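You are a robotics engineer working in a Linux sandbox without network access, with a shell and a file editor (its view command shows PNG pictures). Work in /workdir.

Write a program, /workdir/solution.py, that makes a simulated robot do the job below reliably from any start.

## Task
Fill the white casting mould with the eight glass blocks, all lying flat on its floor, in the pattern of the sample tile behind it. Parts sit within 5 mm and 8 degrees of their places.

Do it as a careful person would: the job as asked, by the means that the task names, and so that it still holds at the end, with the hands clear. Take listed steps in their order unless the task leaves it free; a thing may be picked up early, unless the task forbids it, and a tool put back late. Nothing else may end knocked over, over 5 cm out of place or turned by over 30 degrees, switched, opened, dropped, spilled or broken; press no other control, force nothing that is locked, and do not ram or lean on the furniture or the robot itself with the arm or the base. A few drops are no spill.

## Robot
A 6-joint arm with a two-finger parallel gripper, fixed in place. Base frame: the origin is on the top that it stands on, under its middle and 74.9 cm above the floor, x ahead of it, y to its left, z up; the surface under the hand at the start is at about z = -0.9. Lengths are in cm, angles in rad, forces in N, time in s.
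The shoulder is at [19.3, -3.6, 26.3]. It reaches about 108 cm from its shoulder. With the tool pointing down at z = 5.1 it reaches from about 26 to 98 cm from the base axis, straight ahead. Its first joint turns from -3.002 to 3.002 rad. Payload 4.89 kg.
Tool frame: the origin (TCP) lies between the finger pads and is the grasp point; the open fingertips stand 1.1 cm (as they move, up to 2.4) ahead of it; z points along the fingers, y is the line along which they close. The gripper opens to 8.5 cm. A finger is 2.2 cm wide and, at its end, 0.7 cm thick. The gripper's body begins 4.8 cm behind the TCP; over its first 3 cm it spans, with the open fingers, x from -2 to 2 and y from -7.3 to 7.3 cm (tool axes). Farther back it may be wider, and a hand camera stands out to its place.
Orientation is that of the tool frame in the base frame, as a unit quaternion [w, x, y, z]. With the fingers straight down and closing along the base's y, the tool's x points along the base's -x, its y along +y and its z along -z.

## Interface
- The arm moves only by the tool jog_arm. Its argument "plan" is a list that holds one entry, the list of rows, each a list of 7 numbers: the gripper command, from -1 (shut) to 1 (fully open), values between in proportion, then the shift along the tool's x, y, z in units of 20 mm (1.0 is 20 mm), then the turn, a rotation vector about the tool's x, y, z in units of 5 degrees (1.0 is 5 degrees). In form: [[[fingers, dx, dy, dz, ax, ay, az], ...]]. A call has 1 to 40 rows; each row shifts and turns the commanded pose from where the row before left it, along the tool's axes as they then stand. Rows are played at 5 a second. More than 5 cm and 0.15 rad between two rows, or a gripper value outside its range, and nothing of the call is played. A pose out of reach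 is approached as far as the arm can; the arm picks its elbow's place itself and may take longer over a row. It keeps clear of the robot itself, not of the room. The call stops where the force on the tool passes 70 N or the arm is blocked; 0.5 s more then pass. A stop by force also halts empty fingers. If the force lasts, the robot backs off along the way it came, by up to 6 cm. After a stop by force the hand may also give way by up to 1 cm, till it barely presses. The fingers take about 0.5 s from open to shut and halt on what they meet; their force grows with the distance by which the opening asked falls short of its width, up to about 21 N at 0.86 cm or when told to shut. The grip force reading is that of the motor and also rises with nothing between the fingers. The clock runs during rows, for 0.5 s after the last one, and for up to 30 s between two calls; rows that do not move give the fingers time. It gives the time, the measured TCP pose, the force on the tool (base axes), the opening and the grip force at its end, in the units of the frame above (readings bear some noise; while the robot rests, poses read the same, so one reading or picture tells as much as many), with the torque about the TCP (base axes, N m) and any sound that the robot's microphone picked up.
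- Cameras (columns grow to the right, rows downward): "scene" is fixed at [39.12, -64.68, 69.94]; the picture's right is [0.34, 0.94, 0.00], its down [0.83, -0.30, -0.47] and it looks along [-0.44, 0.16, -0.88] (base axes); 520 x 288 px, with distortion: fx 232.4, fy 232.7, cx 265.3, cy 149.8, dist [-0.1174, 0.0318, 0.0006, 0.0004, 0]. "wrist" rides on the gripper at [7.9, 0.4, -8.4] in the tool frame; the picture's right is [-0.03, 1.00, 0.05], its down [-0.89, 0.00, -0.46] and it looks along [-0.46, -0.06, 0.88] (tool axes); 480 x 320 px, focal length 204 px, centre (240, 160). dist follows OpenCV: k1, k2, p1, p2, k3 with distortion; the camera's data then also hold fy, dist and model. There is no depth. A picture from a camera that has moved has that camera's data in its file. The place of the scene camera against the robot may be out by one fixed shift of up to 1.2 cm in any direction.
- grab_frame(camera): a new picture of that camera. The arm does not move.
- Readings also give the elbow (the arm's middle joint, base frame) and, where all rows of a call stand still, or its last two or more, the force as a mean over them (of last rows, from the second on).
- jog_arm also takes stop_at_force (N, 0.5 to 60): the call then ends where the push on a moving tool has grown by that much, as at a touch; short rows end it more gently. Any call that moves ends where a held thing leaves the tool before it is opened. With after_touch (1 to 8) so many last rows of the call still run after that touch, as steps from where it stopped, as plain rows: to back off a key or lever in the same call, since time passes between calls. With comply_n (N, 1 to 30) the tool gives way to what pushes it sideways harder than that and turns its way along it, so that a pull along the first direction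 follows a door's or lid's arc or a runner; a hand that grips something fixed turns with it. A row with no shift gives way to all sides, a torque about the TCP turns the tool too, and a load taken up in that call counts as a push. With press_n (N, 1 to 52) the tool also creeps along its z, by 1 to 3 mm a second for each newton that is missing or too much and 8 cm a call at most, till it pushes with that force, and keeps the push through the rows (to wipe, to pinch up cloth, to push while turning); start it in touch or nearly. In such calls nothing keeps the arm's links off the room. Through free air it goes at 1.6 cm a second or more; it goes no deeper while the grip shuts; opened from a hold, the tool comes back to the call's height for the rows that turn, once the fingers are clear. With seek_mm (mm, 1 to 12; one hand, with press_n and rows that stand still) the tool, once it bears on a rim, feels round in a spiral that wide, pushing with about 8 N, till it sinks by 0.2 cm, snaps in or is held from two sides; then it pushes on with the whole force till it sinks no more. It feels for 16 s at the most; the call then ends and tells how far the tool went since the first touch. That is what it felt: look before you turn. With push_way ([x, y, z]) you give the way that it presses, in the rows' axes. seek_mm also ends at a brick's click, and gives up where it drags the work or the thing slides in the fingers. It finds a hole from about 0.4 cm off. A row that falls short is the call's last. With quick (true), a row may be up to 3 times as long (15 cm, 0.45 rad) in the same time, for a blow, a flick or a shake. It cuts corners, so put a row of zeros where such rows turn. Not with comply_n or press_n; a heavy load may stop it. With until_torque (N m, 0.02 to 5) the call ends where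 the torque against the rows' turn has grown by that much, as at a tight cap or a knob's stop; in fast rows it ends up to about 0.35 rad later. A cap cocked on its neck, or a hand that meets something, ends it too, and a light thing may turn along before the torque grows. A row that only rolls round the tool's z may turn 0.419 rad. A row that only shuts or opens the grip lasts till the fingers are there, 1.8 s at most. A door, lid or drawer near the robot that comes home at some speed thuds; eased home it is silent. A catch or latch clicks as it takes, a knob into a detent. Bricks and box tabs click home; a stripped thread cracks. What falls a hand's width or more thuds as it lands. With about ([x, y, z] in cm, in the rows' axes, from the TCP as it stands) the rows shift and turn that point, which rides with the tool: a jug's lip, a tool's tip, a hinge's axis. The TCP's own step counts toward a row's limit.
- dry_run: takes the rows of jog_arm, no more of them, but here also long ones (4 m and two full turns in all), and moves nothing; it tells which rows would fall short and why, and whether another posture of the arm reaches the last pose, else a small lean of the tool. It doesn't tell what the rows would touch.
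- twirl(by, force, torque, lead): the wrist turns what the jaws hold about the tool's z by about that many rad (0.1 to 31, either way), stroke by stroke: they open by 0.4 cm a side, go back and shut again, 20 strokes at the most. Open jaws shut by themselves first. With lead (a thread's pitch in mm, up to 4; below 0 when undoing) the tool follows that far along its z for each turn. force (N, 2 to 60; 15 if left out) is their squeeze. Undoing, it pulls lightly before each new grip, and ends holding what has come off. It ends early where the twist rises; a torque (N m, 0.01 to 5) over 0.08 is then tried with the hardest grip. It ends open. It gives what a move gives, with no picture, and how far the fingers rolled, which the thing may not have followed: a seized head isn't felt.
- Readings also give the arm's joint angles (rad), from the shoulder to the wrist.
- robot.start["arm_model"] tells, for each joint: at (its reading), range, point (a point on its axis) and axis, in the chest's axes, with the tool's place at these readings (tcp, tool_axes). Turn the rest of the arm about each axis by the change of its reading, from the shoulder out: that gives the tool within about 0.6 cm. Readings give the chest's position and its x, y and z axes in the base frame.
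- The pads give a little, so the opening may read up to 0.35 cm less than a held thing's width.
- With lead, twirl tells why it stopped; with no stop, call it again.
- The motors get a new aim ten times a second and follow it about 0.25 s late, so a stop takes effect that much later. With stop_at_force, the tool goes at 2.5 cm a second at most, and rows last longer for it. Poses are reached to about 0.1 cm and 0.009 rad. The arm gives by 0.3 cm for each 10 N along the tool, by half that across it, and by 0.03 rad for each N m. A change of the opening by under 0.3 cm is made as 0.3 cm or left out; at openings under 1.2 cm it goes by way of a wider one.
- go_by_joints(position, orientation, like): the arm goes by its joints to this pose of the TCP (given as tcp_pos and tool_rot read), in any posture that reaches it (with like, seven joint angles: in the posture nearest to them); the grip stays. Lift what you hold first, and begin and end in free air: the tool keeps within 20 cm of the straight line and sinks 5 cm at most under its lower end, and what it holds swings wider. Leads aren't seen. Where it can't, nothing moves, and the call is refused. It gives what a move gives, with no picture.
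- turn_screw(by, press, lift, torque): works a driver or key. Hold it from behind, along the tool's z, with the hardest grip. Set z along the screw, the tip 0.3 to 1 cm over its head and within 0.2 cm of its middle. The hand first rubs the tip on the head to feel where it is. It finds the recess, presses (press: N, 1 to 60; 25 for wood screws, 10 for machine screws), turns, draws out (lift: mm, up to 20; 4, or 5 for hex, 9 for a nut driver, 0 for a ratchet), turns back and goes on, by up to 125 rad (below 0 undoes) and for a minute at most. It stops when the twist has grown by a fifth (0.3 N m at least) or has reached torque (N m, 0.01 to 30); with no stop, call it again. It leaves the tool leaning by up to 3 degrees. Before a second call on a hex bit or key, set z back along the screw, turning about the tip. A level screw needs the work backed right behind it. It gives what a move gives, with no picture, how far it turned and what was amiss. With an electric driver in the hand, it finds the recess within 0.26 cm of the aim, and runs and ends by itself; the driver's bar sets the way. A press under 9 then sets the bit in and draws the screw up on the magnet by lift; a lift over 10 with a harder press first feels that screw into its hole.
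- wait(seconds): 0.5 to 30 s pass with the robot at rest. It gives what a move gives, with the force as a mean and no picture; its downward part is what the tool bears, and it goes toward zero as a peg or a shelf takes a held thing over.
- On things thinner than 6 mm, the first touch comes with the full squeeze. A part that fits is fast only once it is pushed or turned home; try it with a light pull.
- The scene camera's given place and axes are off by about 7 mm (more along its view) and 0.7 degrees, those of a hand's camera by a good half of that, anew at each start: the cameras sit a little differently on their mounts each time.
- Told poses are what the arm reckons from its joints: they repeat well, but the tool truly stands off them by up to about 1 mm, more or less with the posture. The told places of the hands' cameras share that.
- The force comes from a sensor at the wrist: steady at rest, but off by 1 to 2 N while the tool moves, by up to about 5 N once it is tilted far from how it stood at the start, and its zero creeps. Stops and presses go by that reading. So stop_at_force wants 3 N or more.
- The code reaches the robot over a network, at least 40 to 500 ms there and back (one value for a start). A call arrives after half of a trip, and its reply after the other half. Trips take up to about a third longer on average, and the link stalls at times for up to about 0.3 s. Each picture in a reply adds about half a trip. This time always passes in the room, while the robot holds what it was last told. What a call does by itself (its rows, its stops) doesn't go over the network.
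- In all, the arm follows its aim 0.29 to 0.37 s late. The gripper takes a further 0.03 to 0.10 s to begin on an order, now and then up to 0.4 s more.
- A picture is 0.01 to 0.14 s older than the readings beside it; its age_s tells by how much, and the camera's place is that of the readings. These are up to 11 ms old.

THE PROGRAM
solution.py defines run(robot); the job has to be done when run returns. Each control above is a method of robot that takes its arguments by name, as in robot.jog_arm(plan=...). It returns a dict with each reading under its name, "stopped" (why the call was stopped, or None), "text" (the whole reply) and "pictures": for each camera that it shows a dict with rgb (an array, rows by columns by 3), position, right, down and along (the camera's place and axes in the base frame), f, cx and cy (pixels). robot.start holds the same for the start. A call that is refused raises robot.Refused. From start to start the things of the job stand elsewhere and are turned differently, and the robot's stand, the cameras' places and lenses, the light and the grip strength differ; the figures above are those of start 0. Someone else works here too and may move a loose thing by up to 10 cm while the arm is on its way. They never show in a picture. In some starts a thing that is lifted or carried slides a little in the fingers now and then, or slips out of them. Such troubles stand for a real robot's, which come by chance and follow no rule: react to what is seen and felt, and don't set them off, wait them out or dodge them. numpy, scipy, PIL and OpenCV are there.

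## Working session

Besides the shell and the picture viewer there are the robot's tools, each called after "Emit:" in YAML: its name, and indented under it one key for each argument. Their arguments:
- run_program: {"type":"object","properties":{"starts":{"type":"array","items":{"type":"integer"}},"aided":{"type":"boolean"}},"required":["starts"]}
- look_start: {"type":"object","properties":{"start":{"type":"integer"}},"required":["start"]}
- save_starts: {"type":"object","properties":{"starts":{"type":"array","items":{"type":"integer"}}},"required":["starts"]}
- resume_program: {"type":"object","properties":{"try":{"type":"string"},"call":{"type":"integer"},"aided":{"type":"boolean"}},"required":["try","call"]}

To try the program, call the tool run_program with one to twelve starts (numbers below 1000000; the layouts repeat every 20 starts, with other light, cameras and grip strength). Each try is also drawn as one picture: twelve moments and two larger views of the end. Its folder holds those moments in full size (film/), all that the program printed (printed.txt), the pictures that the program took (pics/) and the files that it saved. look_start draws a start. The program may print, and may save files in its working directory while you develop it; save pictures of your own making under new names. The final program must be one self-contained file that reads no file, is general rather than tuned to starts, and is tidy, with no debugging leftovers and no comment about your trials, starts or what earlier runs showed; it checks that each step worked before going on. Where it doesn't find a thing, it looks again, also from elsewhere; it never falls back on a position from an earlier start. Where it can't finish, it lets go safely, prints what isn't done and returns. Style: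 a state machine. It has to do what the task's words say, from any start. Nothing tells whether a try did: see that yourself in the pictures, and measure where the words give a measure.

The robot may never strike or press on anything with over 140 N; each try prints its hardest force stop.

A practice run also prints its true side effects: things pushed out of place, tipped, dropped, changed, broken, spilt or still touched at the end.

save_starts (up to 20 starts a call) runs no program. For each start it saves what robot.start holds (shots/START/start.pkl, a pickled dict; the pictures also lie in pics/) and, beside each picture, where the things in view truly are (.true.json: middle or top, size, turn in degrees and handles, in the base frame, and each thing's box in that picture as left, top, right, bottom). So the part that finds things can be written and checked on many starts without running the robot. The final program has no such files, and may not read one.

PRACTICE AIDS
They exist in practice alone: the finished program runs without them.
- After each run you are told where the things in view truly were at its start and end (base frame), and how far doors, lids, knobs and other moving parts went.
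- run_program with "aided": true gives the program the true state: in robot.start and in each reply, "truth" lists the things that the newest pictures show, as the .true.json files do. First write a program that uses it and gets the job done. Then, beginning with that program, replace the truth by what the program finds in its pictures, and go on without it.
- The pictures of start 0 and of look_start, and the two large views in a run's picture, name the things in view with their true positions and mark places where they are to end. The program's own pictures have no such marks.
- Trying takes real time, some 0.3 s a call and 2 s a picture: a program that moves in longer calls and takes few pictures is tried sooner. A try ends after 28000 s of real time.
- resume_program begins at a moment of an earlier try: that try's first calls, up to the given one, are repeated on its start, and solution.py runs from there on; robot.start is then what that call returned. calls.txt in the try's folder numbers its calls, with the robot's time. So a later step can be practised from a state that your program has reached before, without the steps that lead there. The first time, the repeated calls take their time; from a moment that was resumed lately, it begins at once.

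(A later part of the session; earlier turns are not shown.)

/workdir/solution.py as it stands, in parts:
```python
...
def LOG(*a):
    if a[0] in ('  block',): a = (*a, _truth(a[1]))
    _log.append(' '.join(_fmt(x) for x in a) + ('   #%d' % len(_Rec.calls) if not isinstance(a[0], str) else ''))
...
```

Emit:
run_program:
  starts: [40,47,48,50,51,52,53,54,55,56,60,65]
  aided: true

```text
start 40: the program ran to its end; ended at 399 s after 304 calls; force stops 0; side effects: none; picture: runs/020_start40/film.png
truly, at the start (base frame, cm): casting mould middle [20.6, -54.4, 0.2], turned -109.0 degrees; blue glass block middle [29.9, -23.1, 0.1], turned -31.0 degrees; teal glass block middle [25.5, -77.1, 0.1], turned 52.0 degrees; green glass block middle [9.8, -39.5, 0.1], turned -99.0 degrees; orange glass block middle [15.1, -76.1, 0.1], turned -120.0 degrees; yellow glass block middle [25.7, -40.5, 0.1], turned -39.0 degrees; purple glass block middle [7.1, -62.9, 0.1], turned -153.0 degrees; red glass block middle [19.1, -67.2, 0.1], turned -82.0 degrees; black glass block middle [43.8, -38.0, 0.1], turned 18.0 degrees; sample board middle [45.9, -53.0, 7.0], turned -119.0 degrees
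truly, at the end (base frame, cm): casting mould middle [20.6, -54.3, 0.2], turned -108.0 degrees; blue glass block middle [17.9, -49.8, 1.4], turned -108.0 degrees; teal glass block middle [16.9, -53.0, 1.4], turned -108.0 degrees; green glass block middle [15.7, -56.5, 1.4], turned -108.0 degrees; orange glass block middle [21.3, -52.2, 1.4], turned -108.0 degrees; yellow glass block middle [20.1, -56.4, 1.4], turned -108.0 degrees; purple glass block middle [25.5, -52.1, 1.4], turned -108.0 degrees; red glass block middle [24.4, -55.5, 1.4], turned -108.0 degrees; black glass block middle [23.2, -59.0, 1.4], turned -108.0 degrees; sample board middle [45.9, -53.0, 7.0], turned -119.0 degrees; powder stock jar middle [-10.1, -70.0, 4.9], turned -75.0 degrees; powder stock jar middle [9.4, -92.7, 4.9], turned -43.0 degrees
All eight blocks lie in the mould.

start 47: the program ran to its end; ended at 542 s after 333 calls; force stops 0; side effects: none; picture: runs/020_start47/film.png
truly, at the start (base frame, cm): casting mould middle [21.7, -58.4, 0.2], turned -96.0 degrees; blue glass block middle [21.9, -43.6, 0.1], turned -22.0 degrees; teal glass block middle [42.0, -73.9, 0.1], turned 111.0 degrees; green glass block middle [9.5, -49.3, 0.1], turned -34.0 degrees; orange glass block middle [21.4, -77.5, 0.1], turned 89.0 degrees; yellow glass block middle [31.5, -44.0, 0.1], turned -68.0 degrees; purple glass block middle [15.0, -69.0, 0.1], turned 62.0 degrees; red glass block middle [29.7, -74.9, 0.1], turned -22.0 degrees; black glass block middle [39.8, -45.5, 0.1], turned 137.0 degrees; pen pot middle [-1.2, -77.7, 3.8], turned -20.0 degrees
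truly, at the end (base frame, cm): casting mould middle [21.8, -58.4, 0.2], turned -96.0 degrees; blue glass block middle [18.2, -54.5, 1.4], turned -96.0 degrees; teal glass block middle [17.9, -57.7, 1.4], turned -96.0 degrees; green glass block middle [17.5, -61.6, 1.4], turned -96.0 degrees; orange glass block middle [22.1, -55.9, 1.4], turned -96.0 degrees; yellow glass block middle [21.6, -60.5, 1.4], turned -96.0 degrees; purple glass block middle [26.1, -55.1, 1.4], turned -96.0 degrees; red glass block middle [25.6, -58.9, 1.4], turned -96.0 degrees; black glass block middle [25.3, -62.5, 1.4], turned -96.0 degrees; pen pot middle [-1.2, -77.7, 3.8], turned -20.0 degrees; sample board middle [53.0, -56.7, 7.1], turned -70.0 degrees; kitchen roll middle [46.5, -31.5, 10.6], turned -54.0 degrees
All eight blocks lie in the mould.

start 48: the program ran to its end; ended at 423 s after 301 calls; force stops 0; side effects: none; picture: runs/020_start48/film.png
truly, at the start (base frame, cm): casting mould middle [39.2, -50.8, 1.2], turned -77.0 degrees; blue glass block middle [45.5, -18.1, 1.1], turned -79.0 degrees; teal glass block middle [55.7, -67.3, 1.1], turned 12.0 degrees; green glass block middle [31.0, -35.9, 1.1], turned 48.0 degrees; orange glass block middle [63.7, -72.8, 1.1], turned -77.0 degrees; yellow glass block middle [42.1, -33.0, 1.1], turned -62.0 degrees; purple glass block middle [32.6, -69.3, 1.1], turned -35.0 degrees; red glass block middle [45.9, -68.6, 1.1], turned -70.0 degrees; black glass block middle [40.8, -23.1, 1.1], turned -150.0 degrees; sample board middle [59.6, -41.4, 8.8], turned -82.0 degrees; clay pot middle [31.0, -3.4, 2.2], turned -76.0 degrees; blue glass puck middle [41.3, -3.0, 0.8], turned -93.0 degrees
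truly, at the end (base frame, cm): casting mould middle [39.2, -50.8, 1.2], turned -77.0 degrees; blue glass block middle [34.0, -48.0, 2.5], turned -77.0 degrees; teal glass block middle [34.8, -51.6, 2.5], turned -77.0 degrees; green glass block middle [35.9, -55.7, 2.5], turned -77.0 degrees; orange glass block middle [38.7, -48.2, 2.5], turned -77.0 degrees; yellow glass block middle [39.9, -53.1, 2.5], turned -77.0 degrees; purple glass block middle [42.6, -45.7, 2.5], turned -77.0 degrees; red glass block middle [43.5, -49.8, 2.5], turned -77.0 degrees; black glass block middle [44.4, -53.8, 2.5], turned -77.0 degrees; sample board middle [59.6, -41.4, 8.8], turned -82.0 degrees
truly, parts that move: small spray bottle trigger turns from 0 (shut) to 20 (open) degrees: -0 at the start, -0 to -0 on the way, -0 at the end
All eight blocks lie in the mould.

start 50: the program ran to its end; ended at 539 s after 317 calls; force stops 0; side effects: none; picture: runs/020_start50/film.png
truly, at the start (base frame, cm): casting mould middle [62.2, -34.6, 0.2], turned -62.0 degrees; blue glass block middle [48.0, -21.4, 0.1], turned 17.0 degrees; teal glass block middle [83.5, -45.5, 0.1], turned -44.0 degrees; green glass block middle [38.9, -30.2, 0.1], turned -108.0 degrees; orange glass block middle [72.4, -59.5, 0.1], turned -110.0 degrees; yellow glass block middle [56.1, -19.0, 0.1], turned -22.0 degrees; purple glass block middle [51.2, -52.1, 0.1], turned -107.0 degrees; red glass block middle [69.3, -48.7, 0.1], turned -43.0 degrees; black glass block middle [72.5, -10.3, 0.1], turned 167.0 degrees
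truly, at the end (base frame, cm): casting mould middle [62.2, -34.6, 0.2], turned -62.0 degrees; blue glass block middle [57.1, -33.4, 1.4], turned -62.0 degrees; teal glass block middle [58.7, -36.3, 1.4], turned -62.0 degrees; green glass block middle [60.4, -39.6, 1.4], turned -62.0 degrees; orange glass block middle [61.2, -32.5, 1.4], turned -63.0 degrees; yellow glass block middle [63.4, -36.4, 1.4], turned -62.0 degrees; purple glass block middle [64.0, -29.5, 1.4], turned -62.0 degrees; red glass block middle [65.7, -32.8, 1.4], turned -62.0 degrees; black glass block middle [67.4, -36.0, 1.4], turned -62.0 degrees; sample board middle [79.3, -20.1, 7.0], turned -66.0 degrees; powder stock jar middle [40.9, -8.2, 4.9], turned 179.0 degrees
All eight blocks lie in the mould.

start 51: the program ran to its end; ended at 508 s after 316 calls; force stops 0; side effects: none; picture: runs/020_start51/film.png
truly, at the start (base frame, cm): casting mould middle [23.5, -64.5, 1.0], turned -102.0 degrees; blue glass block middle [31.9, -39.5, 0.9], turned -52.0 degrees; teal glass block middle [30.4, -80.5, 0.9], turned 54.0 degrees; green glass block middle [17.7, -48.0, 0.9], turned -106.0 degrees; orange glass block middle [37.6, -93.8, 0.9], turned -58.0 degrees; yellow glass block middle [42.1, -59.2, 0.9], turned -70.0 degrees; purple glass block middle [21.4, -82.8, 0.9], turned -130.0 degrees; red glass block middle [36.7, -68.7, 0.9], turned 127.0 degrees; black glass block middle [45.6, -44.5, 0.9], turned 143.0 degrees; pen pot middle [55.0, -28.6, 5.1], turned 40.0 degrees; blue glass puck middle [40.0, -19.3, 0.8], turned -121.0 degrees; sample board middle [54.8, -63.6, 7.9], turned -65.0 degrees; clay pot middle [26.6, -19.6, 2.4], turned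 -106.0 degrees
truly, at the end (base frame, cm): casting mould middle [23.7, -64.5, 1.0], turned -102.0 degrees; blue glass block middle [20.5, -60.2, 2.2], turned -103.0 degrees; teal glass block middle [19.8, -63.6, 2.2], turned -102.0 degrees; green glass block middle [19.0, -67.2, 2.2], turned -102.0 degrees; orange glass block middle [24.2, -62.4, 2.2], turned -103.0 degrees; yellow glass block middle [23.4, -66.7, 2.2], turned -102.0 degrees; purple glass block middle [28.4, -61.8, 2.2], turned -102.0 degrees; red glass block middle [27.6, -65.5, 2.2], turned -102.0 degrees; black glass block middle [26.8, -69.1, 2.2], turned -102.0 degrees; kitchen roll middle [1.6, -68.9, 11.4], turned 124.0 degrees; small spray bottle middle [46.3, -83.7, 10.6], turned 157.0 degrees; sample board middle [54.8, -63.6, 7.9], turned -65.0 degrees
truly, parts that move: small spray bottle trigger turns from 0 (shut) to 20 (open) degrees: -0 at the start, -0 to -0 on the way, -0 at the end
All eight blocks lie in the mould.

start 52: the program ran to its end; ended at 407 s after 308 calls; force stops 0; side effects: none; picture: runs/020_start52/film.png
truly, at the start (base frame, cm): casting mould middle [60.6, -20.6, 0.8], turned -25.0 degrees; blue glass block middle [41.1, 1.1, 0.7], turned 85.0 degrees; teal glass block middle [80.3, -15.9, 0.7], turned 142.0 degrees; green glass block middle [46.7, -15.8, 0.7], turned -69.0 degrees; orange glass block middle [92.4, -21.2, 0.7], turned -141.0 degrees; yellow glass block middle [65.0, -0.2, 0.7], turned 8.0 degrees; purple glass block middle [65.8, -36.0, 0.7], turned -110.0 degrees; red glass block middle [75.2, -24.6, 0.7], turned -39.0 degrees; black glass block middle [66.4, 11.7, 0.7], turned -130.0 degrees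; sample board middle [82.3, 5.2, 8.1], turned -72.0 degrees; powder stock jar middle [43.0, 23.9, 5.4], turned -36.0 degrees; pen pot middle [55.9, 31.5, 4.3], turned 137.0 degrees; blue glass puck middle [33.5, 19.5, 0.5], turned -50.0 degrees; clay pot middle [24.3, 13.8, 2.1], turned -40.0 degrees
truly, at the end (base frame, cm): casting mould middle [60.6, -20.6, 0.8], turned -25.0 degrees; blue glass block middle [55.4, -22.8, 2.1], turned -25.0 degrees; teal glass block middle [58.6, -24.4, 2.1], turned -25.0 degrees; green glass block middle [62.3, -26.1, 2.1], turned -25.0 degrees; orange glass block middle [58.1, -19.6, 2.1], turned -25.0 degrees; yellow glass block middle [62.9, -21.5, 2.1], turned -26.0 degrees; purple glass block middle [58.8, -15.1, 2.1], turned -25.0 degrees; red glass block middle [62.4, -16.8, 2.1], turned -25.0 degrees; black glass block middle [66.0, -18.5, 2.1], turned -25.0 degrees; powder stock jar middle [82.1, -45.6, 5.4], turned 134.0 degrees; sample board middle [82.3, 5.2, 8.1], turned -72.0 degrees
All eight blocks lie in the mould.

start 53: the program ran to its end; ended at 503 s after 313 calls; force stops 0; side effects: none; picture: runs/020_start53/film.png
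truly, at the start (base frame, cm): casting mould middle [15.6, -63.7, 1.1], turned -121.0 degrees; blue glass block middle [22.4, -30.0, 1.0], turned 44.0 degrees; teal glass block middle [32.2, -78.8, 1.0], turned 41.0 degrees; green glass block middle [5.8, -51.2, 1.0], turned -143.0 degrees; orange glass block middle [1.7, -92.8, 1.0], turned -140.0 degrees; yellow glass block middle [20.0, -44.1, 1.0], turned -50.0 degrees; purple glass block middle [1.2, -62.9, 1.0], turned -169.0 degrees; red glass block middle [9.7, -83.5, 1.0], turned -116.0 degrees; black glass block middle [28.2, -44.1, 1.0], turned 149.0 degrees; pen pot middle [52.1, -43.0, 5.1], turned 57.0 degrees; sample board middle [35.9, -63.6, 8.1], turned -87.0 degrees
truly, at the end (base frame, cm): casting mould middle [15.6, -63.7, 1.1], turned -121.0 degrees; blue glass block middle [13.9, -58.6, 2.3], turned -121.0 degrees; teal glass block middle [12.2, -61.5, 2.3], turned -121.0 degrees; green glass block middle [10.2, -64.9, 2.3], turned -121.0 degrees; orange glass block middle [16.8, -61.7, 2.3], turned -120.0 degrees; yellow glass block middle [14.5, -65.7, 2.3], turned -121.0 degrees; purple glass block middle [21.0, -62.6, 2.3], turned -120.0 degrees; red glass block middle [19.1, -65.9, 2.3], turned -120.0 degrees; black glass block middle [17.2, -69.1, 2.3], turned -121.0 degrees; sample board middle [35.9, -63.6, 8.1], turned -87.0 degrees; small spray bottle middle [-13.8, -59.1, 10.5], turned -46.0 degrees
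truly, parts that move: small spray bottle trigger turns from 0 (shut) to 20 (open) degrees: -0 at the start, -0 to -0 on the way, -0 at the end
All eight blocks lie in the mould.

start 54: the program ran to its end; ended at 533 s after 406 calls; force stops 0; side effects: none; picture: runs/020_start54/film.png
truly, at the start (base frame, cm): casting mould middle [53.1, -38.9, 0.5], turned -66.0 degrees; blue glass block middle [36.8, -19.5, 0.4], turned 83.0 degrees; teal glass block middle [76.0, -31.7, 0.4], turned 107.0 degrees; green glass block middle [45.4, -28.1, 0.4], turned -122.0 degrees; orange glass block middle [59.7, -61.4, 0.4], turned 13.0 degrees; yellow glass block middle [58.7, -19.0, 0.4], turned -25.0 degrees; purple glass block middle [41.3, -50.5, 0.4], turned -134.0 degrees; red glass block middle [65.9, -47.2, 0.4], turned -85.0 degrees; black glass block middle [44.9, -6.6, 0.4], turned -151.0 degrees; kitchen roll middle [37.1, -71.1, 10.9], turned 75.0 degrees
truly, at the end (base frame, cm): casting mould middle [53.1, -38.9, 0.5], turned -66.0 degrees; blue glass block middle [47.9, -37.2, 1.8], turned -66.0 degrees; teal glass block middle [49.3, -40.3, 1.8], turned -66.0 degrees; green glass block middle [50.9, -43.9, 1.8], turned -66.0 degrees; orange glass block middle [52.1, -36.6, 1.8], turned -66.0 degrees; yellow glass block middle [53.9, -40.9, 1.8], turned -66.0 degrees; purple glass block middle [55.3, -33.7, 1.8], turned -65.0 degrees; red glass block middle [56.8, -37.2, 1.8], turned -66.0 degrees; black glass block middle [58.4, -40.7, 1.8], turned -66.0 degrees; kitchen roll middle [37.1, -71.1, 10.9], turned 75.0 degrees; sample board middle [72.2, -14.4, 7.6], turned -41.0 degrees; small spray bottle middle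 [73.6, -79.4, 10.5], turned 89.0 degrees
All eight blocks lie in the mould.

start 55: the program ran to its end; ended at 508 s after 311 calls; force stops 0; side effects: none; picture: runs/020_start55/film.png
truly, at the start (base frame, cm): casting mould middle [18.2, -64.7, 0.9], turned -68.0 degrees; blue glass block middle [23.2, -36.3, 0.8], turned -37.0 degrees; teal glass block middle [39.4, -83.1, 0.8], turned 53.0 degrees; green glass block middle [22.1, -45.8, 0.8], turned 5.0 degrees; orange glass block middle [16.1, -99.2, 0.8], turned -81.0 degrees; yellow glass block middle [28.9, -48.6, 0.8], turned -76.0 degrees; purple glass block middle [13.0, -80.4, 0.8], turned 147.0 degrees; red glass block middle [26.9, -83.2, 0.8], turned 88.0 degrees; black glass block middle [50.0, -51.5, 0.8], turned 163.0 degrees; sample board middle [42.4, -66.3, 7.9], turned -66.0 degrees; pen pot middle [58.9, -39.9, 4.7], turned 91.0 degrees; clay pot middle [26.0, -18.8, 2.1], turned -85.0 degrees; blue glass puck middle [38.7, -18.8, 0.7], turned -92.0 degrees
truly, at the end (base frame, cm): casting mould middle [18.2, -64.7, 0.9], turned -68.0 degrees; blue glass block middle [13.1, -62.9, 2.1], turned -68.0 degrees; teal glass block middle [14.4, -66.1, 2.1], turned -68.0 degrees; green glass block middle [15.8, -69.5, 2.1], turned -68.0 degrees; orange glass block middle [17.2, -62.4, 2.1], turned -67.0 degrees; yellow glass block middle [19.0, -66.7, 2.1], turned -68.0 degrees; purple glass block middle [20.5, -59.7, 2.1], turned -68.0 degrees; red glass block middle [21.8, -63.2, 2.1], turned -68.0 degrees; black glass block middle [23.3, -66.6, 2.1], turned -68.0 degrees; sample board middle [42.4, -66.3, 7.9], turned -66.0 degrees; kitchen roll middle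 [-1.3, -86.9, 11.3], turned -35.0 degrees
truly, parts that move: small spray bottle trigger turns from 0 (shut) to 20 (open) degrees: -0 at the start, -0 to -0 on the way, -0 at the end
All eight blocks lie in the mould.

start 56: the program ran to its end; ended at 419 s after 316 calls; force stops 0; side effects: none; picture: runs/020_start56/film.png
truly, at the start (base frame, cm): casting mould middle [39.7, -48.0, 0.9], turned -63.0 degrees; blue glass block middle [45.0, -20.0, 0.8], turned 9.0 degrees; teal glass block middle [57.3, -53.5, 0.8], turned 129.0 degrees; green glass block middle [30.5, -31.8, 0.8], turned -75.0 degrees; orange glass block middle [57.8, -72.1, 0.8], turned 54.0 degrees; yellow glass block middle [36.7, -30.0, 0.8], turned -79.0 degrees; purple glass block middle [38.3, -64.7, 0.8], turned -97.0 degrees; red glass block middle [47.8, -64.2, 0.8], turned -82.0 degrees; black glass block middle [34.5, -18.5, 0.8], turned 173.0 degrees; powder stock jar middle [30.3, -80.5, 5.6], turned 68.0 degrees
truly, at the end (base frame, cm): casting mould middle [39.7, -48.0, 0.9], turned -63.0 degrees; blue glass block middle [34.4, -46.5, 2.2], turned -63.0 degrees; teal glass block middle [36.0, -49.6, 2.2], turned -63.0 degrees; green glass block middle [37.7, -53.1, 2.2], turned -64.0 degrees; orange glass block middle [38.6, -45.6, 2.2], turned -63.0 degrees; yellow glass block middle [40.7, -49.9, 2.2], turned -63.0 degrees; purple glass block middle [41.7, -42.7, 2.2], turned -63.0 degrees; red glass block middle [43.4, -46.1, 2.2], turned -63.0 degrees; black glass block middle [45.1, -49.5, 2.2], turned -63.0 degrees; sample board middle [66.0, -34.8, 8.0], turned -98.0 degrees; powder stock jar middle [30.3, -80.5, 5.6],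 turned 68.0 degrees
truly, parts that move: small spray bottle trigger turns from 0 (shut) to 20 (open) degrees: -0 at the start, -0 to -0 on the way, -0 at the end
All eight blocks lie in the mould.

start 60: the program ran to its end; ended at 412 s after 317 calls; force stops 0; side effects: none; picture: runs/020_start60/film.png
truly, at the start (base frame, cm): casting mould middle [20.6, -54.4, 0.2], turned -109.0 degrees; blue glass block middle [29.9, -23.1, 0.1], turned -31.0 degrees; teal glass block middle [25.5, -77.1, 0.1], turned 52.0 degrees; green glass block middle [9.8, -39.5, 0.1], turned -99.0 degrees; orange glass block middle [15.1, -76.1, 0.1], turned -120.0 degrees; yellow glass block middle [25.7, -40.5, 0.1], turned -39.0 degrees; purple glass block middle [7.1, -62.9, 0.1], turned -153.0 degrees; red glass block middle [19.1, -67.2, 0.1], turned -82.0 degrees; black glass block middle [43.8, -38.0, 0.1], turned 18.0 degrees; sample board middle [45.9, -53.0, 7.0], turned -119.0 degrees; pen pot middle [57.1, -25.8, 4.0], turned 81.0 degrees
truly, at the end (base frame, cm): casting mould middle [20.7, -54.4, 0.2], turned -109.0 degrees; blue glass block middle [18.1, -49.8, 1.4], turned -109.0 degrees; teal glass block middle [17.0, -53.0, 1.4], turned -109.0 degrees; green glass block middle [15.8, -56.5, 1.4], turned -109.0 degrees; orange glass block middle [21.5, -52.2, 1.4], turned -108.0 degrees; yellow glass block middle [20.1, -56.5, 1.4], turned -109.0 degrees; purple glass block middle [25.6, -52.1, 1.4], turned -109.0 degrees; red glass block middle [24.4, -55.6, 1.4], turned -109.0 degrees; black glass block middle [23.3, -59.1, 1.4], turned -109.0 degrees; sample board middle [45.9, -53.0, 7.0], turned -119.0 degrees;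 powder stock jar middle [-10.1, -70.0, 4.9], turned -75.0 degrees; powder stock jar middle [9.4, -92.7, 4.9], turned -43.0 degrees
All eight blocks lie in the mould.

start 65: the program ran to its end; ended at 411 s after 304 calls; force stops 0; side effects: none; picture: runs/020_start65/film.png
truly, at the start (base frame, cm): casting mould middle [22.8, -54.9, 0.2], turned -99.0 degrees; blue glass block middle [29.0, -24.0, 0.1], turned -72.0 degrees; teal glass block middle [28.5, -73.2, 0.1], turned -56.0 degrees; green glass block middle [7.7, -41.1, 0.1], turned -178.0 degrees; orange glass block middle [28.5, -82.2, 0.1], turned -141.0 degrees; yellow glass block middle [26.7, -35.9, 0.1], turned -41.0 degrees; purple glass block middle [5.7, -58.9, 0.1], turned -140.0 degrees; red glass block middle [20.5, -69.8, 0.1], turned -85.0 degrees; black glass block middle [36.2, -32.6, 0.1], turned 136.0 degrees; sample board middle [47.9, -54.3, 7.4], turned -120.0 degrees
truly, at the end (base frame, cm): casting mould middle [22.8, -54.9, 0.2], turned -99.0 degrees; blue glass block middle [19.3, -50.5, 1.5], turned -100.0 degrees; teal glass block middle [18.7, -54.0, 1.5], turned -99.0 degrees; green glass block middle [18.1, -58.0, 1.5], turned -99.0 degrees; orange glass block middle [23.3, -52.3, 1.5], turned -100.0 degrees; yellow glass block middle [22.5, -57.1, 1.5], turned -100.0 degrees; purple glass block middle [27.5, -51.8, 1.5], turned -100.0 degrees; red glass block middle [27.0, -55.5, 1.5], turned -100.0 degrees; black glass block middle [26.3, -59.4, 1.5], turned -99.0 degrees; sample board middle [47.9, -54.3, 7.4], turned -120.0 degrees
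All eight blocks lie in the mould.
```

```bash
cd /workdir && python dev/sum.py 020; cut -c1-170 runs/020_start54/log.txt | grep -v "^  \(mould\|seats\|held\|slide\|slid\|gauge T\)" | sed -n 1,150p
```

```text
020_start40 read_sample:2 approach:9 grasp:9 set_aside:1 pat[0.08, 0.07] proud 0 gauge -0.03..-0.01 | err 0.25 yaw 0 tilt 0 dz 0.0 #304
020_start47 read_sample:2 approach:11 grasp:11 set_aside:3 pat[0.13, 0.11] proud 0 gauge -0.01..0.02 | err 0.25 yaw 0 tilt 0 dz 0.0 #333
020_start48 approach:9 grasp:9 set_aside:1 pat[0.06, 0.1] proud 0 gauge -0.03..-0.01 | err 0.32 yaw 0 tilt 0 dz 0.0 #301
020_start50 read_sample:2 approach:10 grasp:10 set_aside:2 pat[0.16, 0.07] proud 0 gauge -0.04..-0.02 | err 0.26 yaw 1 tilt 0 dz 0.0 #317
020_start51 read_sample:2 approach:10 grasp:10 set_aside:2 pat[0.13, 0.1] proud 0 gauge -0.02..0.02 | err 0.31 yaw 1 tilt 0 dz 0.0 #316
020_start52 read_sample:2 approach:9 grasp:9 insert:7 set_aside:1 lost:1 search:1 pat[0.08, 0.05] proud 0 gauge -0.01..0.02 | err 0.27 yaw 1 tilt 0 dz 0.0 #308
020_start53 approach:10 grasp:10 set_aside:2 pat[0.11, 0.05] proud 0 gauge -0.01..0.01 | err 0.30 yaw 1 tilt 0 dz 0.0 #313
020_start54 approach:12 grasp:11 inspect:12 gauge:9 set_aside:3 lost:2 search:4 nudge:1 pat[0.05, 0.06] proud 0 gauge -0.00..0.03 | err 0.28 yaw 1 tilt 0 dz 0.0 #406
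020_start55 read_sample:2 approach:10 grasp:9 set_aside:1 pat[0.14, 0.11] proud 0 gauge -0.02..0.01 | err 0.28 yaw 1 tilt 0 dz 0.0 #311
020_start56 read_sample:2 approach:10 grasp:10 set_aside:2 pat[0.11, 0.06] proud 0 gauge -0.03..0.01 | err 0.27 yaw 1 tilt 0 dz 0.0 #316
020_start60 read_sample:2 approach:10 search:1 grasp:9 set_aside:1 pat[0.19, 0.12] proud 0 gauge -0.01..0.03 | err 0.26 yaw 1 tilt 0 dz 0.0 #317
020_start65 read_sample:2 approach:9 grasp:9 set_aside:1 pat[0.12, 0.06] proud 0 gauge 0.00..0.03 | err 0.26 yaw 1 tilt 0 dz 0.0 #304
0.00 find_mould None   #0
6.70 survey None   #5
  survey 9 (53.05 -38.91 0.42 1.94 14.63) 1.00 [-0.27  0.1   0.01  0.01 -0.   -0.  ]
28.30 read_sample None   #30
  tile 1.00 0.48 [ 71.72 -14.91  10.78] -41.56 54.92 35.71
  pattern [0.03 0.05 0.02 0.03 0.05 0.04 0.03 0.02]
36.80 take_stock None   #33
  block red 1.68 ([ 66.05 -47.12   0.69] -85.22 0.00) TRUE [65.9, -47.2, 0.4] -85 0
  block orange 1.77 ([ 59.2  -61.7    0.69] 12.97 0.00) TRUE [59.7, -61.4, 0.4] 13 0
  block yellow 1.93 ([ 59.28 -19.13   0.69] -25.19 0.00) TRUE [58.7, -19.0, 0.4] -25 0
  block green 1.68 ([ 45.38 -28.34   0.69] -121.56 0.00) TRUE [45.4, -28.1, 0.4] -122 0
  block teal 1.92 ([ 76.2  -31.56   0.69] 106.43 0.00) TRUE [76.0, -31.7, 0.4] 107 0
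  block blue 1.81 ([ 36.7  -19.83   0.69] 83.19 0.00) TRUE [36.8, -19.5, 0.4] 83 0
  block purple 1.91 ([ 41.4  -50.13   0.69] -134.57 0.00) TRUE [41.3, -50.5, 0.4] -134 0
  block black 1.82 ([44.58 -6.62  0.69] -151.00 0.00) TRUE [44.9, -6.6, 0.4] -151 0
36.80 study_sample None   #33
  tile 1.00 0.19 [ 71.7  -14.91  10.79] -41.49 55.09 21.08
  pattern [0.04 0.05 0.04 0.05 0.06 0.05 0.04 0.02]
49.20 measure_mould None   #36
  STOP stopped in row 24: the force on the tool changed by as much  (0.30 0.20 0.50)
  close -0.34 (53.07 -38.94 -1.15 1.61 14.62) 1.00 [-0.28 -0.08  0.29  0.01 -0.   -0.  ]
80.50 choose None   #56
80.50 approach red   #56
  grip ([ 65.85 -47.14   2.8   -1.49   0.     0.  ] 3.56 5.36 True 0.13)
  block red 1.93 ([ 69.7  -43.08   0.36] -84.87 0.00) TRUE [69.5, -43.1, 0.4] -85 0
84.50 choose red   #60
84.50 approach red   #60
  grip ([ 69.5  -43.1    2.8   -1.48   0.     0.  ] 3.56 5.36 True 0.14)
  block red 1.70 ([ 69.64 -43.11   0.36] -86.51 0.00) TRUE [69.5, -43.1, 0.4] -85 0
86.90 grasp red   #64
  width 3.60 3.56 [ 0.04  0.05  0.08  0.   -0.   -0.  ]
93.10 carry red   #68
95.90 insert red   #71
  in [ 0.   -0.36  0.  ] 0.06 True [-0.01  0.    0.05 -0.   -0.   -0.  ] (0.20 0.10 -0.40)
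106.40 inspect red   #76
112.30 choose red   #85
112.30 gauge red   #85
  STOP stopped in row 22: the force on the tool changed by as much  (0.40 -0.40 0.90)
121.00 choose red   #89
121.00 approach teal   #89
  grip ([ 75.94 -31.48   2.8    1.86   0.     0.  ] 3.58 5.38 True 0.49)
  block teal 1.92 ([ 76.2  -31.54   0.36] 106.33 0.00) TRUE [76.0, -31.7, 0.4] 107 0
126.90 grasp teal   #93
  width 3.56 3.58 [-0.03  0.02  0.02  0.    0.    0.  ]
133.10 carry teal   #97
139.40 insert teal   #100
  in [0.   0.36 0.  ] 0.06 True [ 0.05  0.01  0.02 -0.   -0.01 -0.  ] (-0.20 0.20 -0.40)
149.80 inspect teal   #105
155.40 choose teal   #114
155.40 gauge teal   #114
  STOP stopped in row 21: the force on the tool changed by as much  (0.70 -0.10 0.90)
163.80 choose teal   #118
163.80 approach purple   #118
  grip ([ 41.94 -49.77   2.8   -2.35   0.     0.  ] 3.57 5.37 True 0.24)
  block purple 1.74 ([ 41.42 -50.15   0.36] -134.42 0.00) TRUE [41.3, -50.5, 0.4] -134 0
167.30 grasp purple   #122
  width 3.56 3.57 [ 0.05 -0.01  0.09 -0.    0.    0.  ]
173.60 carry purple   #126
177.40 insert purple   #129
  in [ 0.36 -0.99  0.  ] 0.06 True [ 0.    0.02  0.05  0.   -0.    0.  ] (0.60 -0.30 0.10)
188.70 inspect purple   #134
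194.60 choose purple   #143
194.60 gauge purple   #143
  STOP stopped in row 21: the force on the tool changed by as much  (0.70 0.00 0.70)
203.10 choose purple   #147
203.10 approach black   #147
  grip ([44.09 -7.03  2.8  -2.64  0.    0.  ] 3.55 5.35 True 4.45)
  block black 1.77 ([44.55 -6.62  0.36] -151.06 0.00) TRUE [44.9, -6.6, 0.4] -151 0
207.00 grasp black   #151
  width 3.56 3.55 [-0.06 -0.01  0.18  0.   -0.   -0.  ]
213.20 carry black   #155
217.90 insert black   #158
  in [-0.34 -0.94  0.  ] 0.06 True [-0.   -0.01  0.03  0.    0.    0.  ] (0.40 0.20 -0.60)
229.20 inspect black   #163
235.10 choose black   #172
235.10 gauge black   #172
  STOP stopped in row 22: the force on the tool changed by as much  (0.10 -0.30 1.00)
243.40 choose black   #176
243.40 approach green   #176
  grip ([ 45.14 -28.56   2.8   -2.12   0.     0.  ] 3.57 5.37 True 0.24)
  block green 1.84 ([ 45.35 -28.35   0.36] -121.52 0.00) TRUE [45.4, -28.1, 0.4] -122 0
246.70 grasp green   #180
  width 3.56 3.57 [ 0.07  0.03 -0.04  0.   -0.01 -0.  ]
252.70 carry green   #184
256.10 insert green   #187
  in [-0.34  0.99  0.  ] 0.06 True [-0.05  0.02  0.03  0.    0.    0.  ] (0.20 0.00 -0.60)
267.40 inspect green   #192
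272.90 choose green   #201
272.90 gauge green   #201
  STOP stopped in row 22: the force on the tool changed by as much  (0.00 -0.60 1.00)
281.80 choose green   #205
281.80 approach blue   #205
  grip ([ 36.76 -20.47   2.8    1.45   0.     0.  ] 3.57 5.37 True 0.48)
  block blue 1.94 ([ 36.62 -19.82   0.36] 83.66 0.00) TRUE [36.8, -19.5, 0.4] 83 0
287.40 grasp blue   #209
  width 3.56 3.57 [-0.01  0.06  0.02  0.    0.    0.  ]
294.00 carry blue   #213
299.90 insert blue   #216
  in [0.34 0.99 0.  ] 0.06 True [-0.01  0.    0.11  0.   -0.   -0.  ] (0.10 -0.50 3.00)
311.20 inspect blue   #221
317.10 choose blue   #230
317.10 gauge blue   #230
  STOP stopped in row 21: the force on the tool changed by as much  (0.50 -0.30 0.80)
325.90 choose blue   #234
325.90 approach orange   #234
  grip ([ 59.73 -61.43   1.93   0.23   0.     0.35] 4.11 5.91 False 7.63)
  block orange 1.89 ([ 59.27 -61.68   0.36] 12.92 0.00) TRUE [59.7, -61.4, 0.4] 13 0
329.90 grasp orange   #238
  width 4.12 4.11 [-0.04 -0.01  0.12 -0.    0.   -0.  ]
336.30 set_aside orange   #241
  aside 0.40 [ 57.6  -55.1    1.93  -0.58   0.     0.35] 0.00
  STOP stopped in row 5: the held thing left the tool; the commande (1.00 -0.70 0.40)
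340.60 lost orange   #243
341.80 search orange   #244
  block orange 1.79 ([ 58.76 -62.83   0.36] 25.59 0.00) TRUE [59.2, -62.5, 0.4] 26 0
347.90 inspect orange   #253
356.60 choose orange   #262
356.60 approach orange   #262
  grip ([ 59.21 -62.46   1.93   0.45  -0.     0.35] 4.11 5.91 False 7.67)
  block orange 1.86 ([ 58.73 -62.84   0.36] 25.48 0.00) TRUE [59.2, -62.5, 0.4] 26 0
361.10 grasp orange   #266
  width 4.12 4.11 [-0.04  0.01  0.06  0.    0.    0.  ]
367.30 set_aside orange   #269
  aside 0.49 [ 57.63 -54.98   1.93  -0.35   0.     0.35] 0.00
  STOP stopped in row 6: the held thing left the tool; the commande (1.10 -0.30 0.70)
371.40 lost orange   #271
372.60 search orange   #272
  block orange 1.86 ([ 58.46 -62.22   0.36] 15.02 0.00) TRUE [58.9, -61.9, 0.4] 15 0
378.70 inspect orange   #281
387.30 choose orange   #290
387.30 approach orange   #290
  grip ([ 58.98 -61.94   1.93   0.26   0.     0.35] 4.11 5.91 False 7.64)
  block orange 1.90 ([ 58.43 -62.23   0.36] 14.97 0.00) TRUE [58.9, -61.9, 0.4] 15 0
391.80 grasp orange   #294
  width 4.12 4.11 [0.04 0.01 0.04 0.   0.   0.  ]
397.80 set_aside orange   #297
  aside 0.42 [ 57.61 -55.08   1.93  -0.54  -0.     0.35] 0.00
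  STOP stopped in row 18: the force on the tool changed by as much  (0.60 -0.80 1.50)
410.40 search orange   #302
  block orange 1.80 ([ 57.05 -54.96   0.36] -30.78 0.00) TRUE [57.6, -55.1, 0.4] -31 0
416.30 inspect orange   #311
424.90 choose orange   #320
424.90 approach orange   #320
  grip ([ 57.12 -54.83   2.97  -0.54   0.     0.  ] 4.11 5.91 True 0.09)
  block orange 1.93 ([ 57.05 -54.96   0.36] -30.99 0.00) TRUE [57.6, -55.1, 0.4] -31 0
429.10 grasp orange   #324
  width 4.12 4.11 [-0.03 -0.01  0.    0.    0.   -0.  ]
435.10 carry orange   #328
438.60 insert orange   #331
  in [0.26 0.05 0.  ] 0.84 True [-0.02 -0.04 -0.05  0.   -0.    0.  ] (0.10 0.30 -0.60)
```

View /workdir/runs/020_start52/film.png

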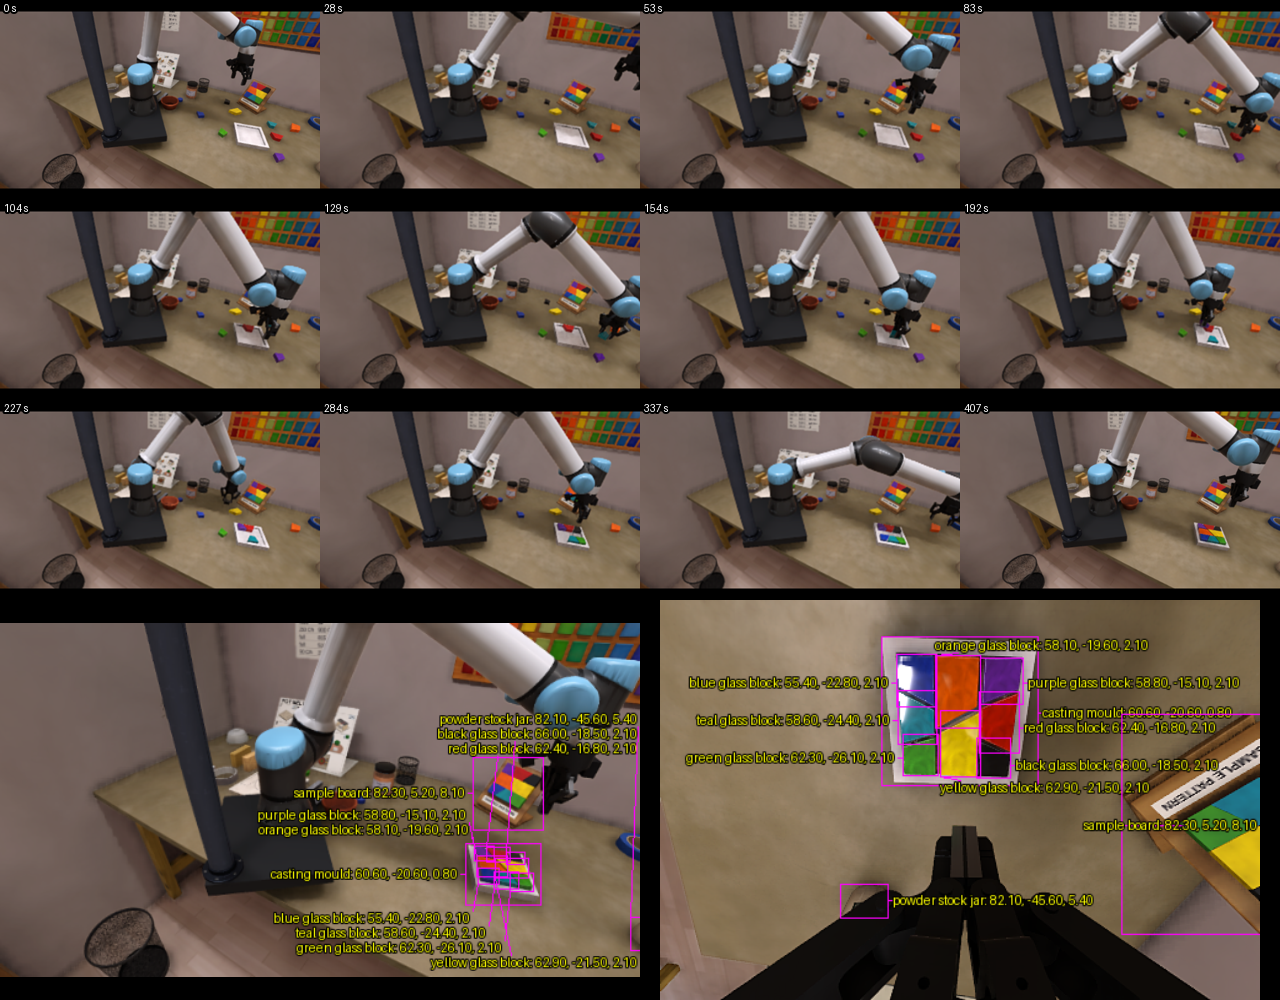

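```bash
cd /workdir && ls runs/020_start52 runs/020_start52/film | head -40; ls runs/020_start52/pics | head -5; head -c 600 runs/020_start52/printed.txt; head -5 runs/020_start52/calls.txt | cut -c1-200; awk 'length>120 {print FILENAME": "FNR": "length}' src/*.py; cat dev/ed.py
```

```text
runs/020_start52:
calls.txt
film
film.png
log.txt
pics
printed.txt
rec.pkl
solution.py

runs/020_start52/film:
00_0s.png
01_28s.png
02_53s.png
03_83s.png
04_104s.png
05_129s.png
06_154s.png
07_192s.png
08_227s.png
09_284s.png
10_337s.png
11_407s.png
000_scene.json
000_scene.png
000_wrist.json
000_wrist.png
006_wrist.json
All eight blocks lie in the mould.
1 0.0 s dry_run
2 4.2 s jog_arm
3 4.8 s dry_run
4 7.3 s jog_arm
5 7.4 s grab_frame
src/e_block.py: 160: 124
src/f_room.py: 61: 122
src/f_room.py: 107: 127
src/g_arm.py: 68: 125
src/g_arm.py: 146: 122
src/g_arm.py: 148: 130
src/h_plan.py: 18: 124
src/h_plan.py: 27: 126
src/h_plan.py: 40: 125
src/h_plan.py: 82: 125
src/i_job.py: 118: 133
src/i_job.py: 154: 172
src/i_job.py: 165: 125
src/i_job.py: 230: 124
src/i_job.py: 288: 121
src/i_job.py: 306: 121
src/i_job.py: 307: 123
src/i_job.py: 532: 151
def sub(f,*pairs):
    s=open('/workdir/src/'+f.removesuffix('.py')+'.py').read()
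    for a,b in zip(pairs[::2],pairs[1::2]):
        assert s.count(a)==1,(f,s.count(a),a)
        s=s.replace(a,b)
    open('/workdir/src/'+f.removesuffix('.py')+'.py','w').write(s)
def cut(f,a,b,new):
    s=open('/workdir/src/'+f.removesuffix('.py')+'.py').read(); i=s.index(a); j=s.index(b,i) if b else len(s); open('/workdir/src/'+f.removesuffix('.py')+'.py','w').write(s[:i]+new+s[j:])
```

```bash
cd /workdir && cat > dev/final.py <<'EOF'
"""Builds the clean solution.py and lints it."""
import glob,re,ast,sys
parts=[]
for f in sorted(glob.glob('/workdir/src/*.py')):
    lines=[l for l in open(f).read().split('\n') if 'LOG(' not in l]
    parts.append('\n'.join(lines).strip('\n'))
src='\n\n\n'.join(parts)+'\n'
out=sys.argv[1] if len(sys.argv)>1 else '/workdir/solution.py'
open(out,'w').write(src)
tree=ast.parse(src)
loads={n.id for n in ast.walk(tree) if isinstance(n,ast.Name) and isinstance(n.ctx,ast.Load)}|{n.attr for n in ast.walk(tree) if isinstance(n,ast.Attribute) and isinstance(n.ctx,ast.Load)}
for n in ast.walk(tree):
    if isinstance(n,(ast.FunctionDef,ast.ClassDef)) and n.name not in loads and not n.name.startswith('__'): print('unused def',n.name)
    if isinstance(n,ast.alias) and (n.asname or n.name) not in loads: print('unused import',n.name)
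    if isinstance(n,ast.Attribute) and isinstance(n.ctx,ast.Store) and n.attr not in loads: print('unused attr',n.attr)
    if isinstance(n,ast.FunctionDef):
        L={m.id for m in ast.walk(n) if isinstance(m,ast.Name) and isinstance(m.ctx,ast.Load)}
        S={m.id for m in ast.walk(n) if isinstance(m,ast.Name) and isinstance(m.ctx,ast.Store)}|{a.arg for a in n.args.args}
        for v in S-L-{'_','self'}: print('unused in',n.name,':',v)
for n in tree.body:
    if isinstance(n,ast.Assign):
        for m in ast.walk(n.targets[0]):
            if isinstance(m,ast.Name) and m.id not in loads: print('unused const',m.id)
for i,l in enumerate(src.split('\n'),1):
    if len(l)>120: print('long',i,len(l),l.strip()[:70])
    if l!=l.rstrip(): print('trailing',i)
print(src.count('\n'),'lines')
EOF
python dev/final.py /tmp/clean.py; grep -n "lost yellow\|lost" -A8 runs/020_start52/log.txt | cut -c1-170 | head -30; grep -n "nudge" -B12 -A8 runs/020_start54/log.txt | cut -c1-220
```

```text
unused in mould_edges : view
unused in mould_edges : x
unused in outline_edges : view
unused in outline_edges : x
unused in insert : free
long 792 124 block, support = fit_block(views, rough, [0.3, 0.3, 0, 0, 0, 0.1] if f
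long 855 122 return np.vstack([pose[:3] + balls[:, :3] @ axes_of(pose).T, wrist_poi
long 901 127 votes = np.array([[view.sample(mask, ground + z * UP) for z in range(R
long 999 125 rows.append(np.r_[self.fingers, back @ (b - a)[:3] / 2, np.degrees(tur
long 1077 122 ends = [shifted(pose, -max(overreach(pose), 0) * 1.3 * toward(bearing(
long 1079 130 bends = [np.r_[middle, start[3:] + share * (goal - start)[3:]] for sha
long 1117 124 return np.array([(x, sign * y, tip - back) for back, thick in ((0, 0.7
long 1126 126 walls = [box([inner, -outer, -rim], [outer, outer, rim]).carried(np.ze
long 1139 125 reach = [(offsets[i] + 1.1 * abs(normals[i] @ (along[::-1] * [1, -1]))
long 1181 125 if span + spare <= FULL_OPENING and room_round(pos + pad_points(width,
long 1341 133 poses = [pointing(at_height(point, self.table + height + rise) + turn(
long 1448 124 self.arm.room = Room(self.overviews, at_height(self.mould.pos, self.ta
long 1505 121 fingers = box(middle - [1.1, width / 2 + 1.2, 1], middle + [1.1, width
long 1523 121 onward = min(REGRIP_COST, self.arm.strain(placing(grip.held, home)) - 
long 1524 123 choices.append(replace(grip, exact=onward < REGRIP_COST, cost=grip.cos
long 1740 151 if cost < min((choice[0] for choice in choices), default=np.inf) + 1 a
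1768 lines
183:383.50 lost yellow   #284
184-384.60 search yellow   #285
185-  mould [-0.02 -0.04  0.  ] -0.02 1.00
186-  block yellow 2.11 ([ 63.42 -21.58   2.07] -25.33 0.00) TRUE [62.9, -21.5, 2.1] -26 0
187-389.80 inspect yellow   #294
188-  mould [0.01 0.02 0.  ] -0.03 0.99
189-  seats ((red [0.04 0.16]) (tea [ 0.02 -0.18]) (pur [-0.19  0.19]) (bla [0.18 0.09]) (gre [ 0.19 -0.13]) (blu [-0.15 -0.15]) (ora [-0.15 -0.16]) (yel [0.13 0.22]))
190-395.70 choose yellow   #303
191-395.70 gauge yellow   #303
200-  mould [0.01 0.   0.  ] -0.04 1.00
201-438.60 insert orange   #331
202-  in [0.26 0.05 0.  ] 0.84 True [-0.02 -0.04 -0.05  0.   -0.    0.  ] (0.10 0.30 -0.60)
203-  slid [-0.03 -0.02 -0.03  0.   -0.    0.  ] (0.40 0.00 -0.60)
204-448.10 inspect orange   #336
205-  mould [-0. -0.  0.] 0.04 0.98
206-  seats ((red [0.04 0.15]) (tea [-0.01 -0.08]) (pur [-0.18  0.17]) (bla [0.17 0.16]) (gre [ 0.16 -0.15]) (blu [-0.17 -0.09]) (ora [ 0.2  -0.01]))
207-454.10 choose orange   #345
208-454.10 gauge orange   #345
209-  STOP stopped in row 21: the force on the tool changed by as much  (0.50 0.10 1.10)
210-  gauge True 0.02
211-463.10 choose orange   #349
212:463.10 nudge orange   #349
213-  STOP stopped in row 21: the force on the tool changed by as much  (0.60 0.10 1.20)
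214-  drag [-0.15  0.35  0.  ] (0.40 -0.70 3.00)
215-473.30 search orange   #354
216-  mould [-0.01  0.01  0.  ] -0.03 0.99
217-  block orange 2.12 ([ 51.73 -36.14   1.7 ] -66.36 0.00) TRUE [52.1, -36.6, 1.8] -66 0
218-479.20 inspect orange   #363
219-  mould [0.01 0.01 0.  ] 0.06 0.99
220-  seats ((red [0.05 0.15]) (tea [-0.02 -0.07]) (pur [-0.17  0.15]) (bla [0.17 0.16]) (gre [ 0.16 -0.15]) (blu [-0.17 -0.07]) (ora [-0.11  0.01]))
```

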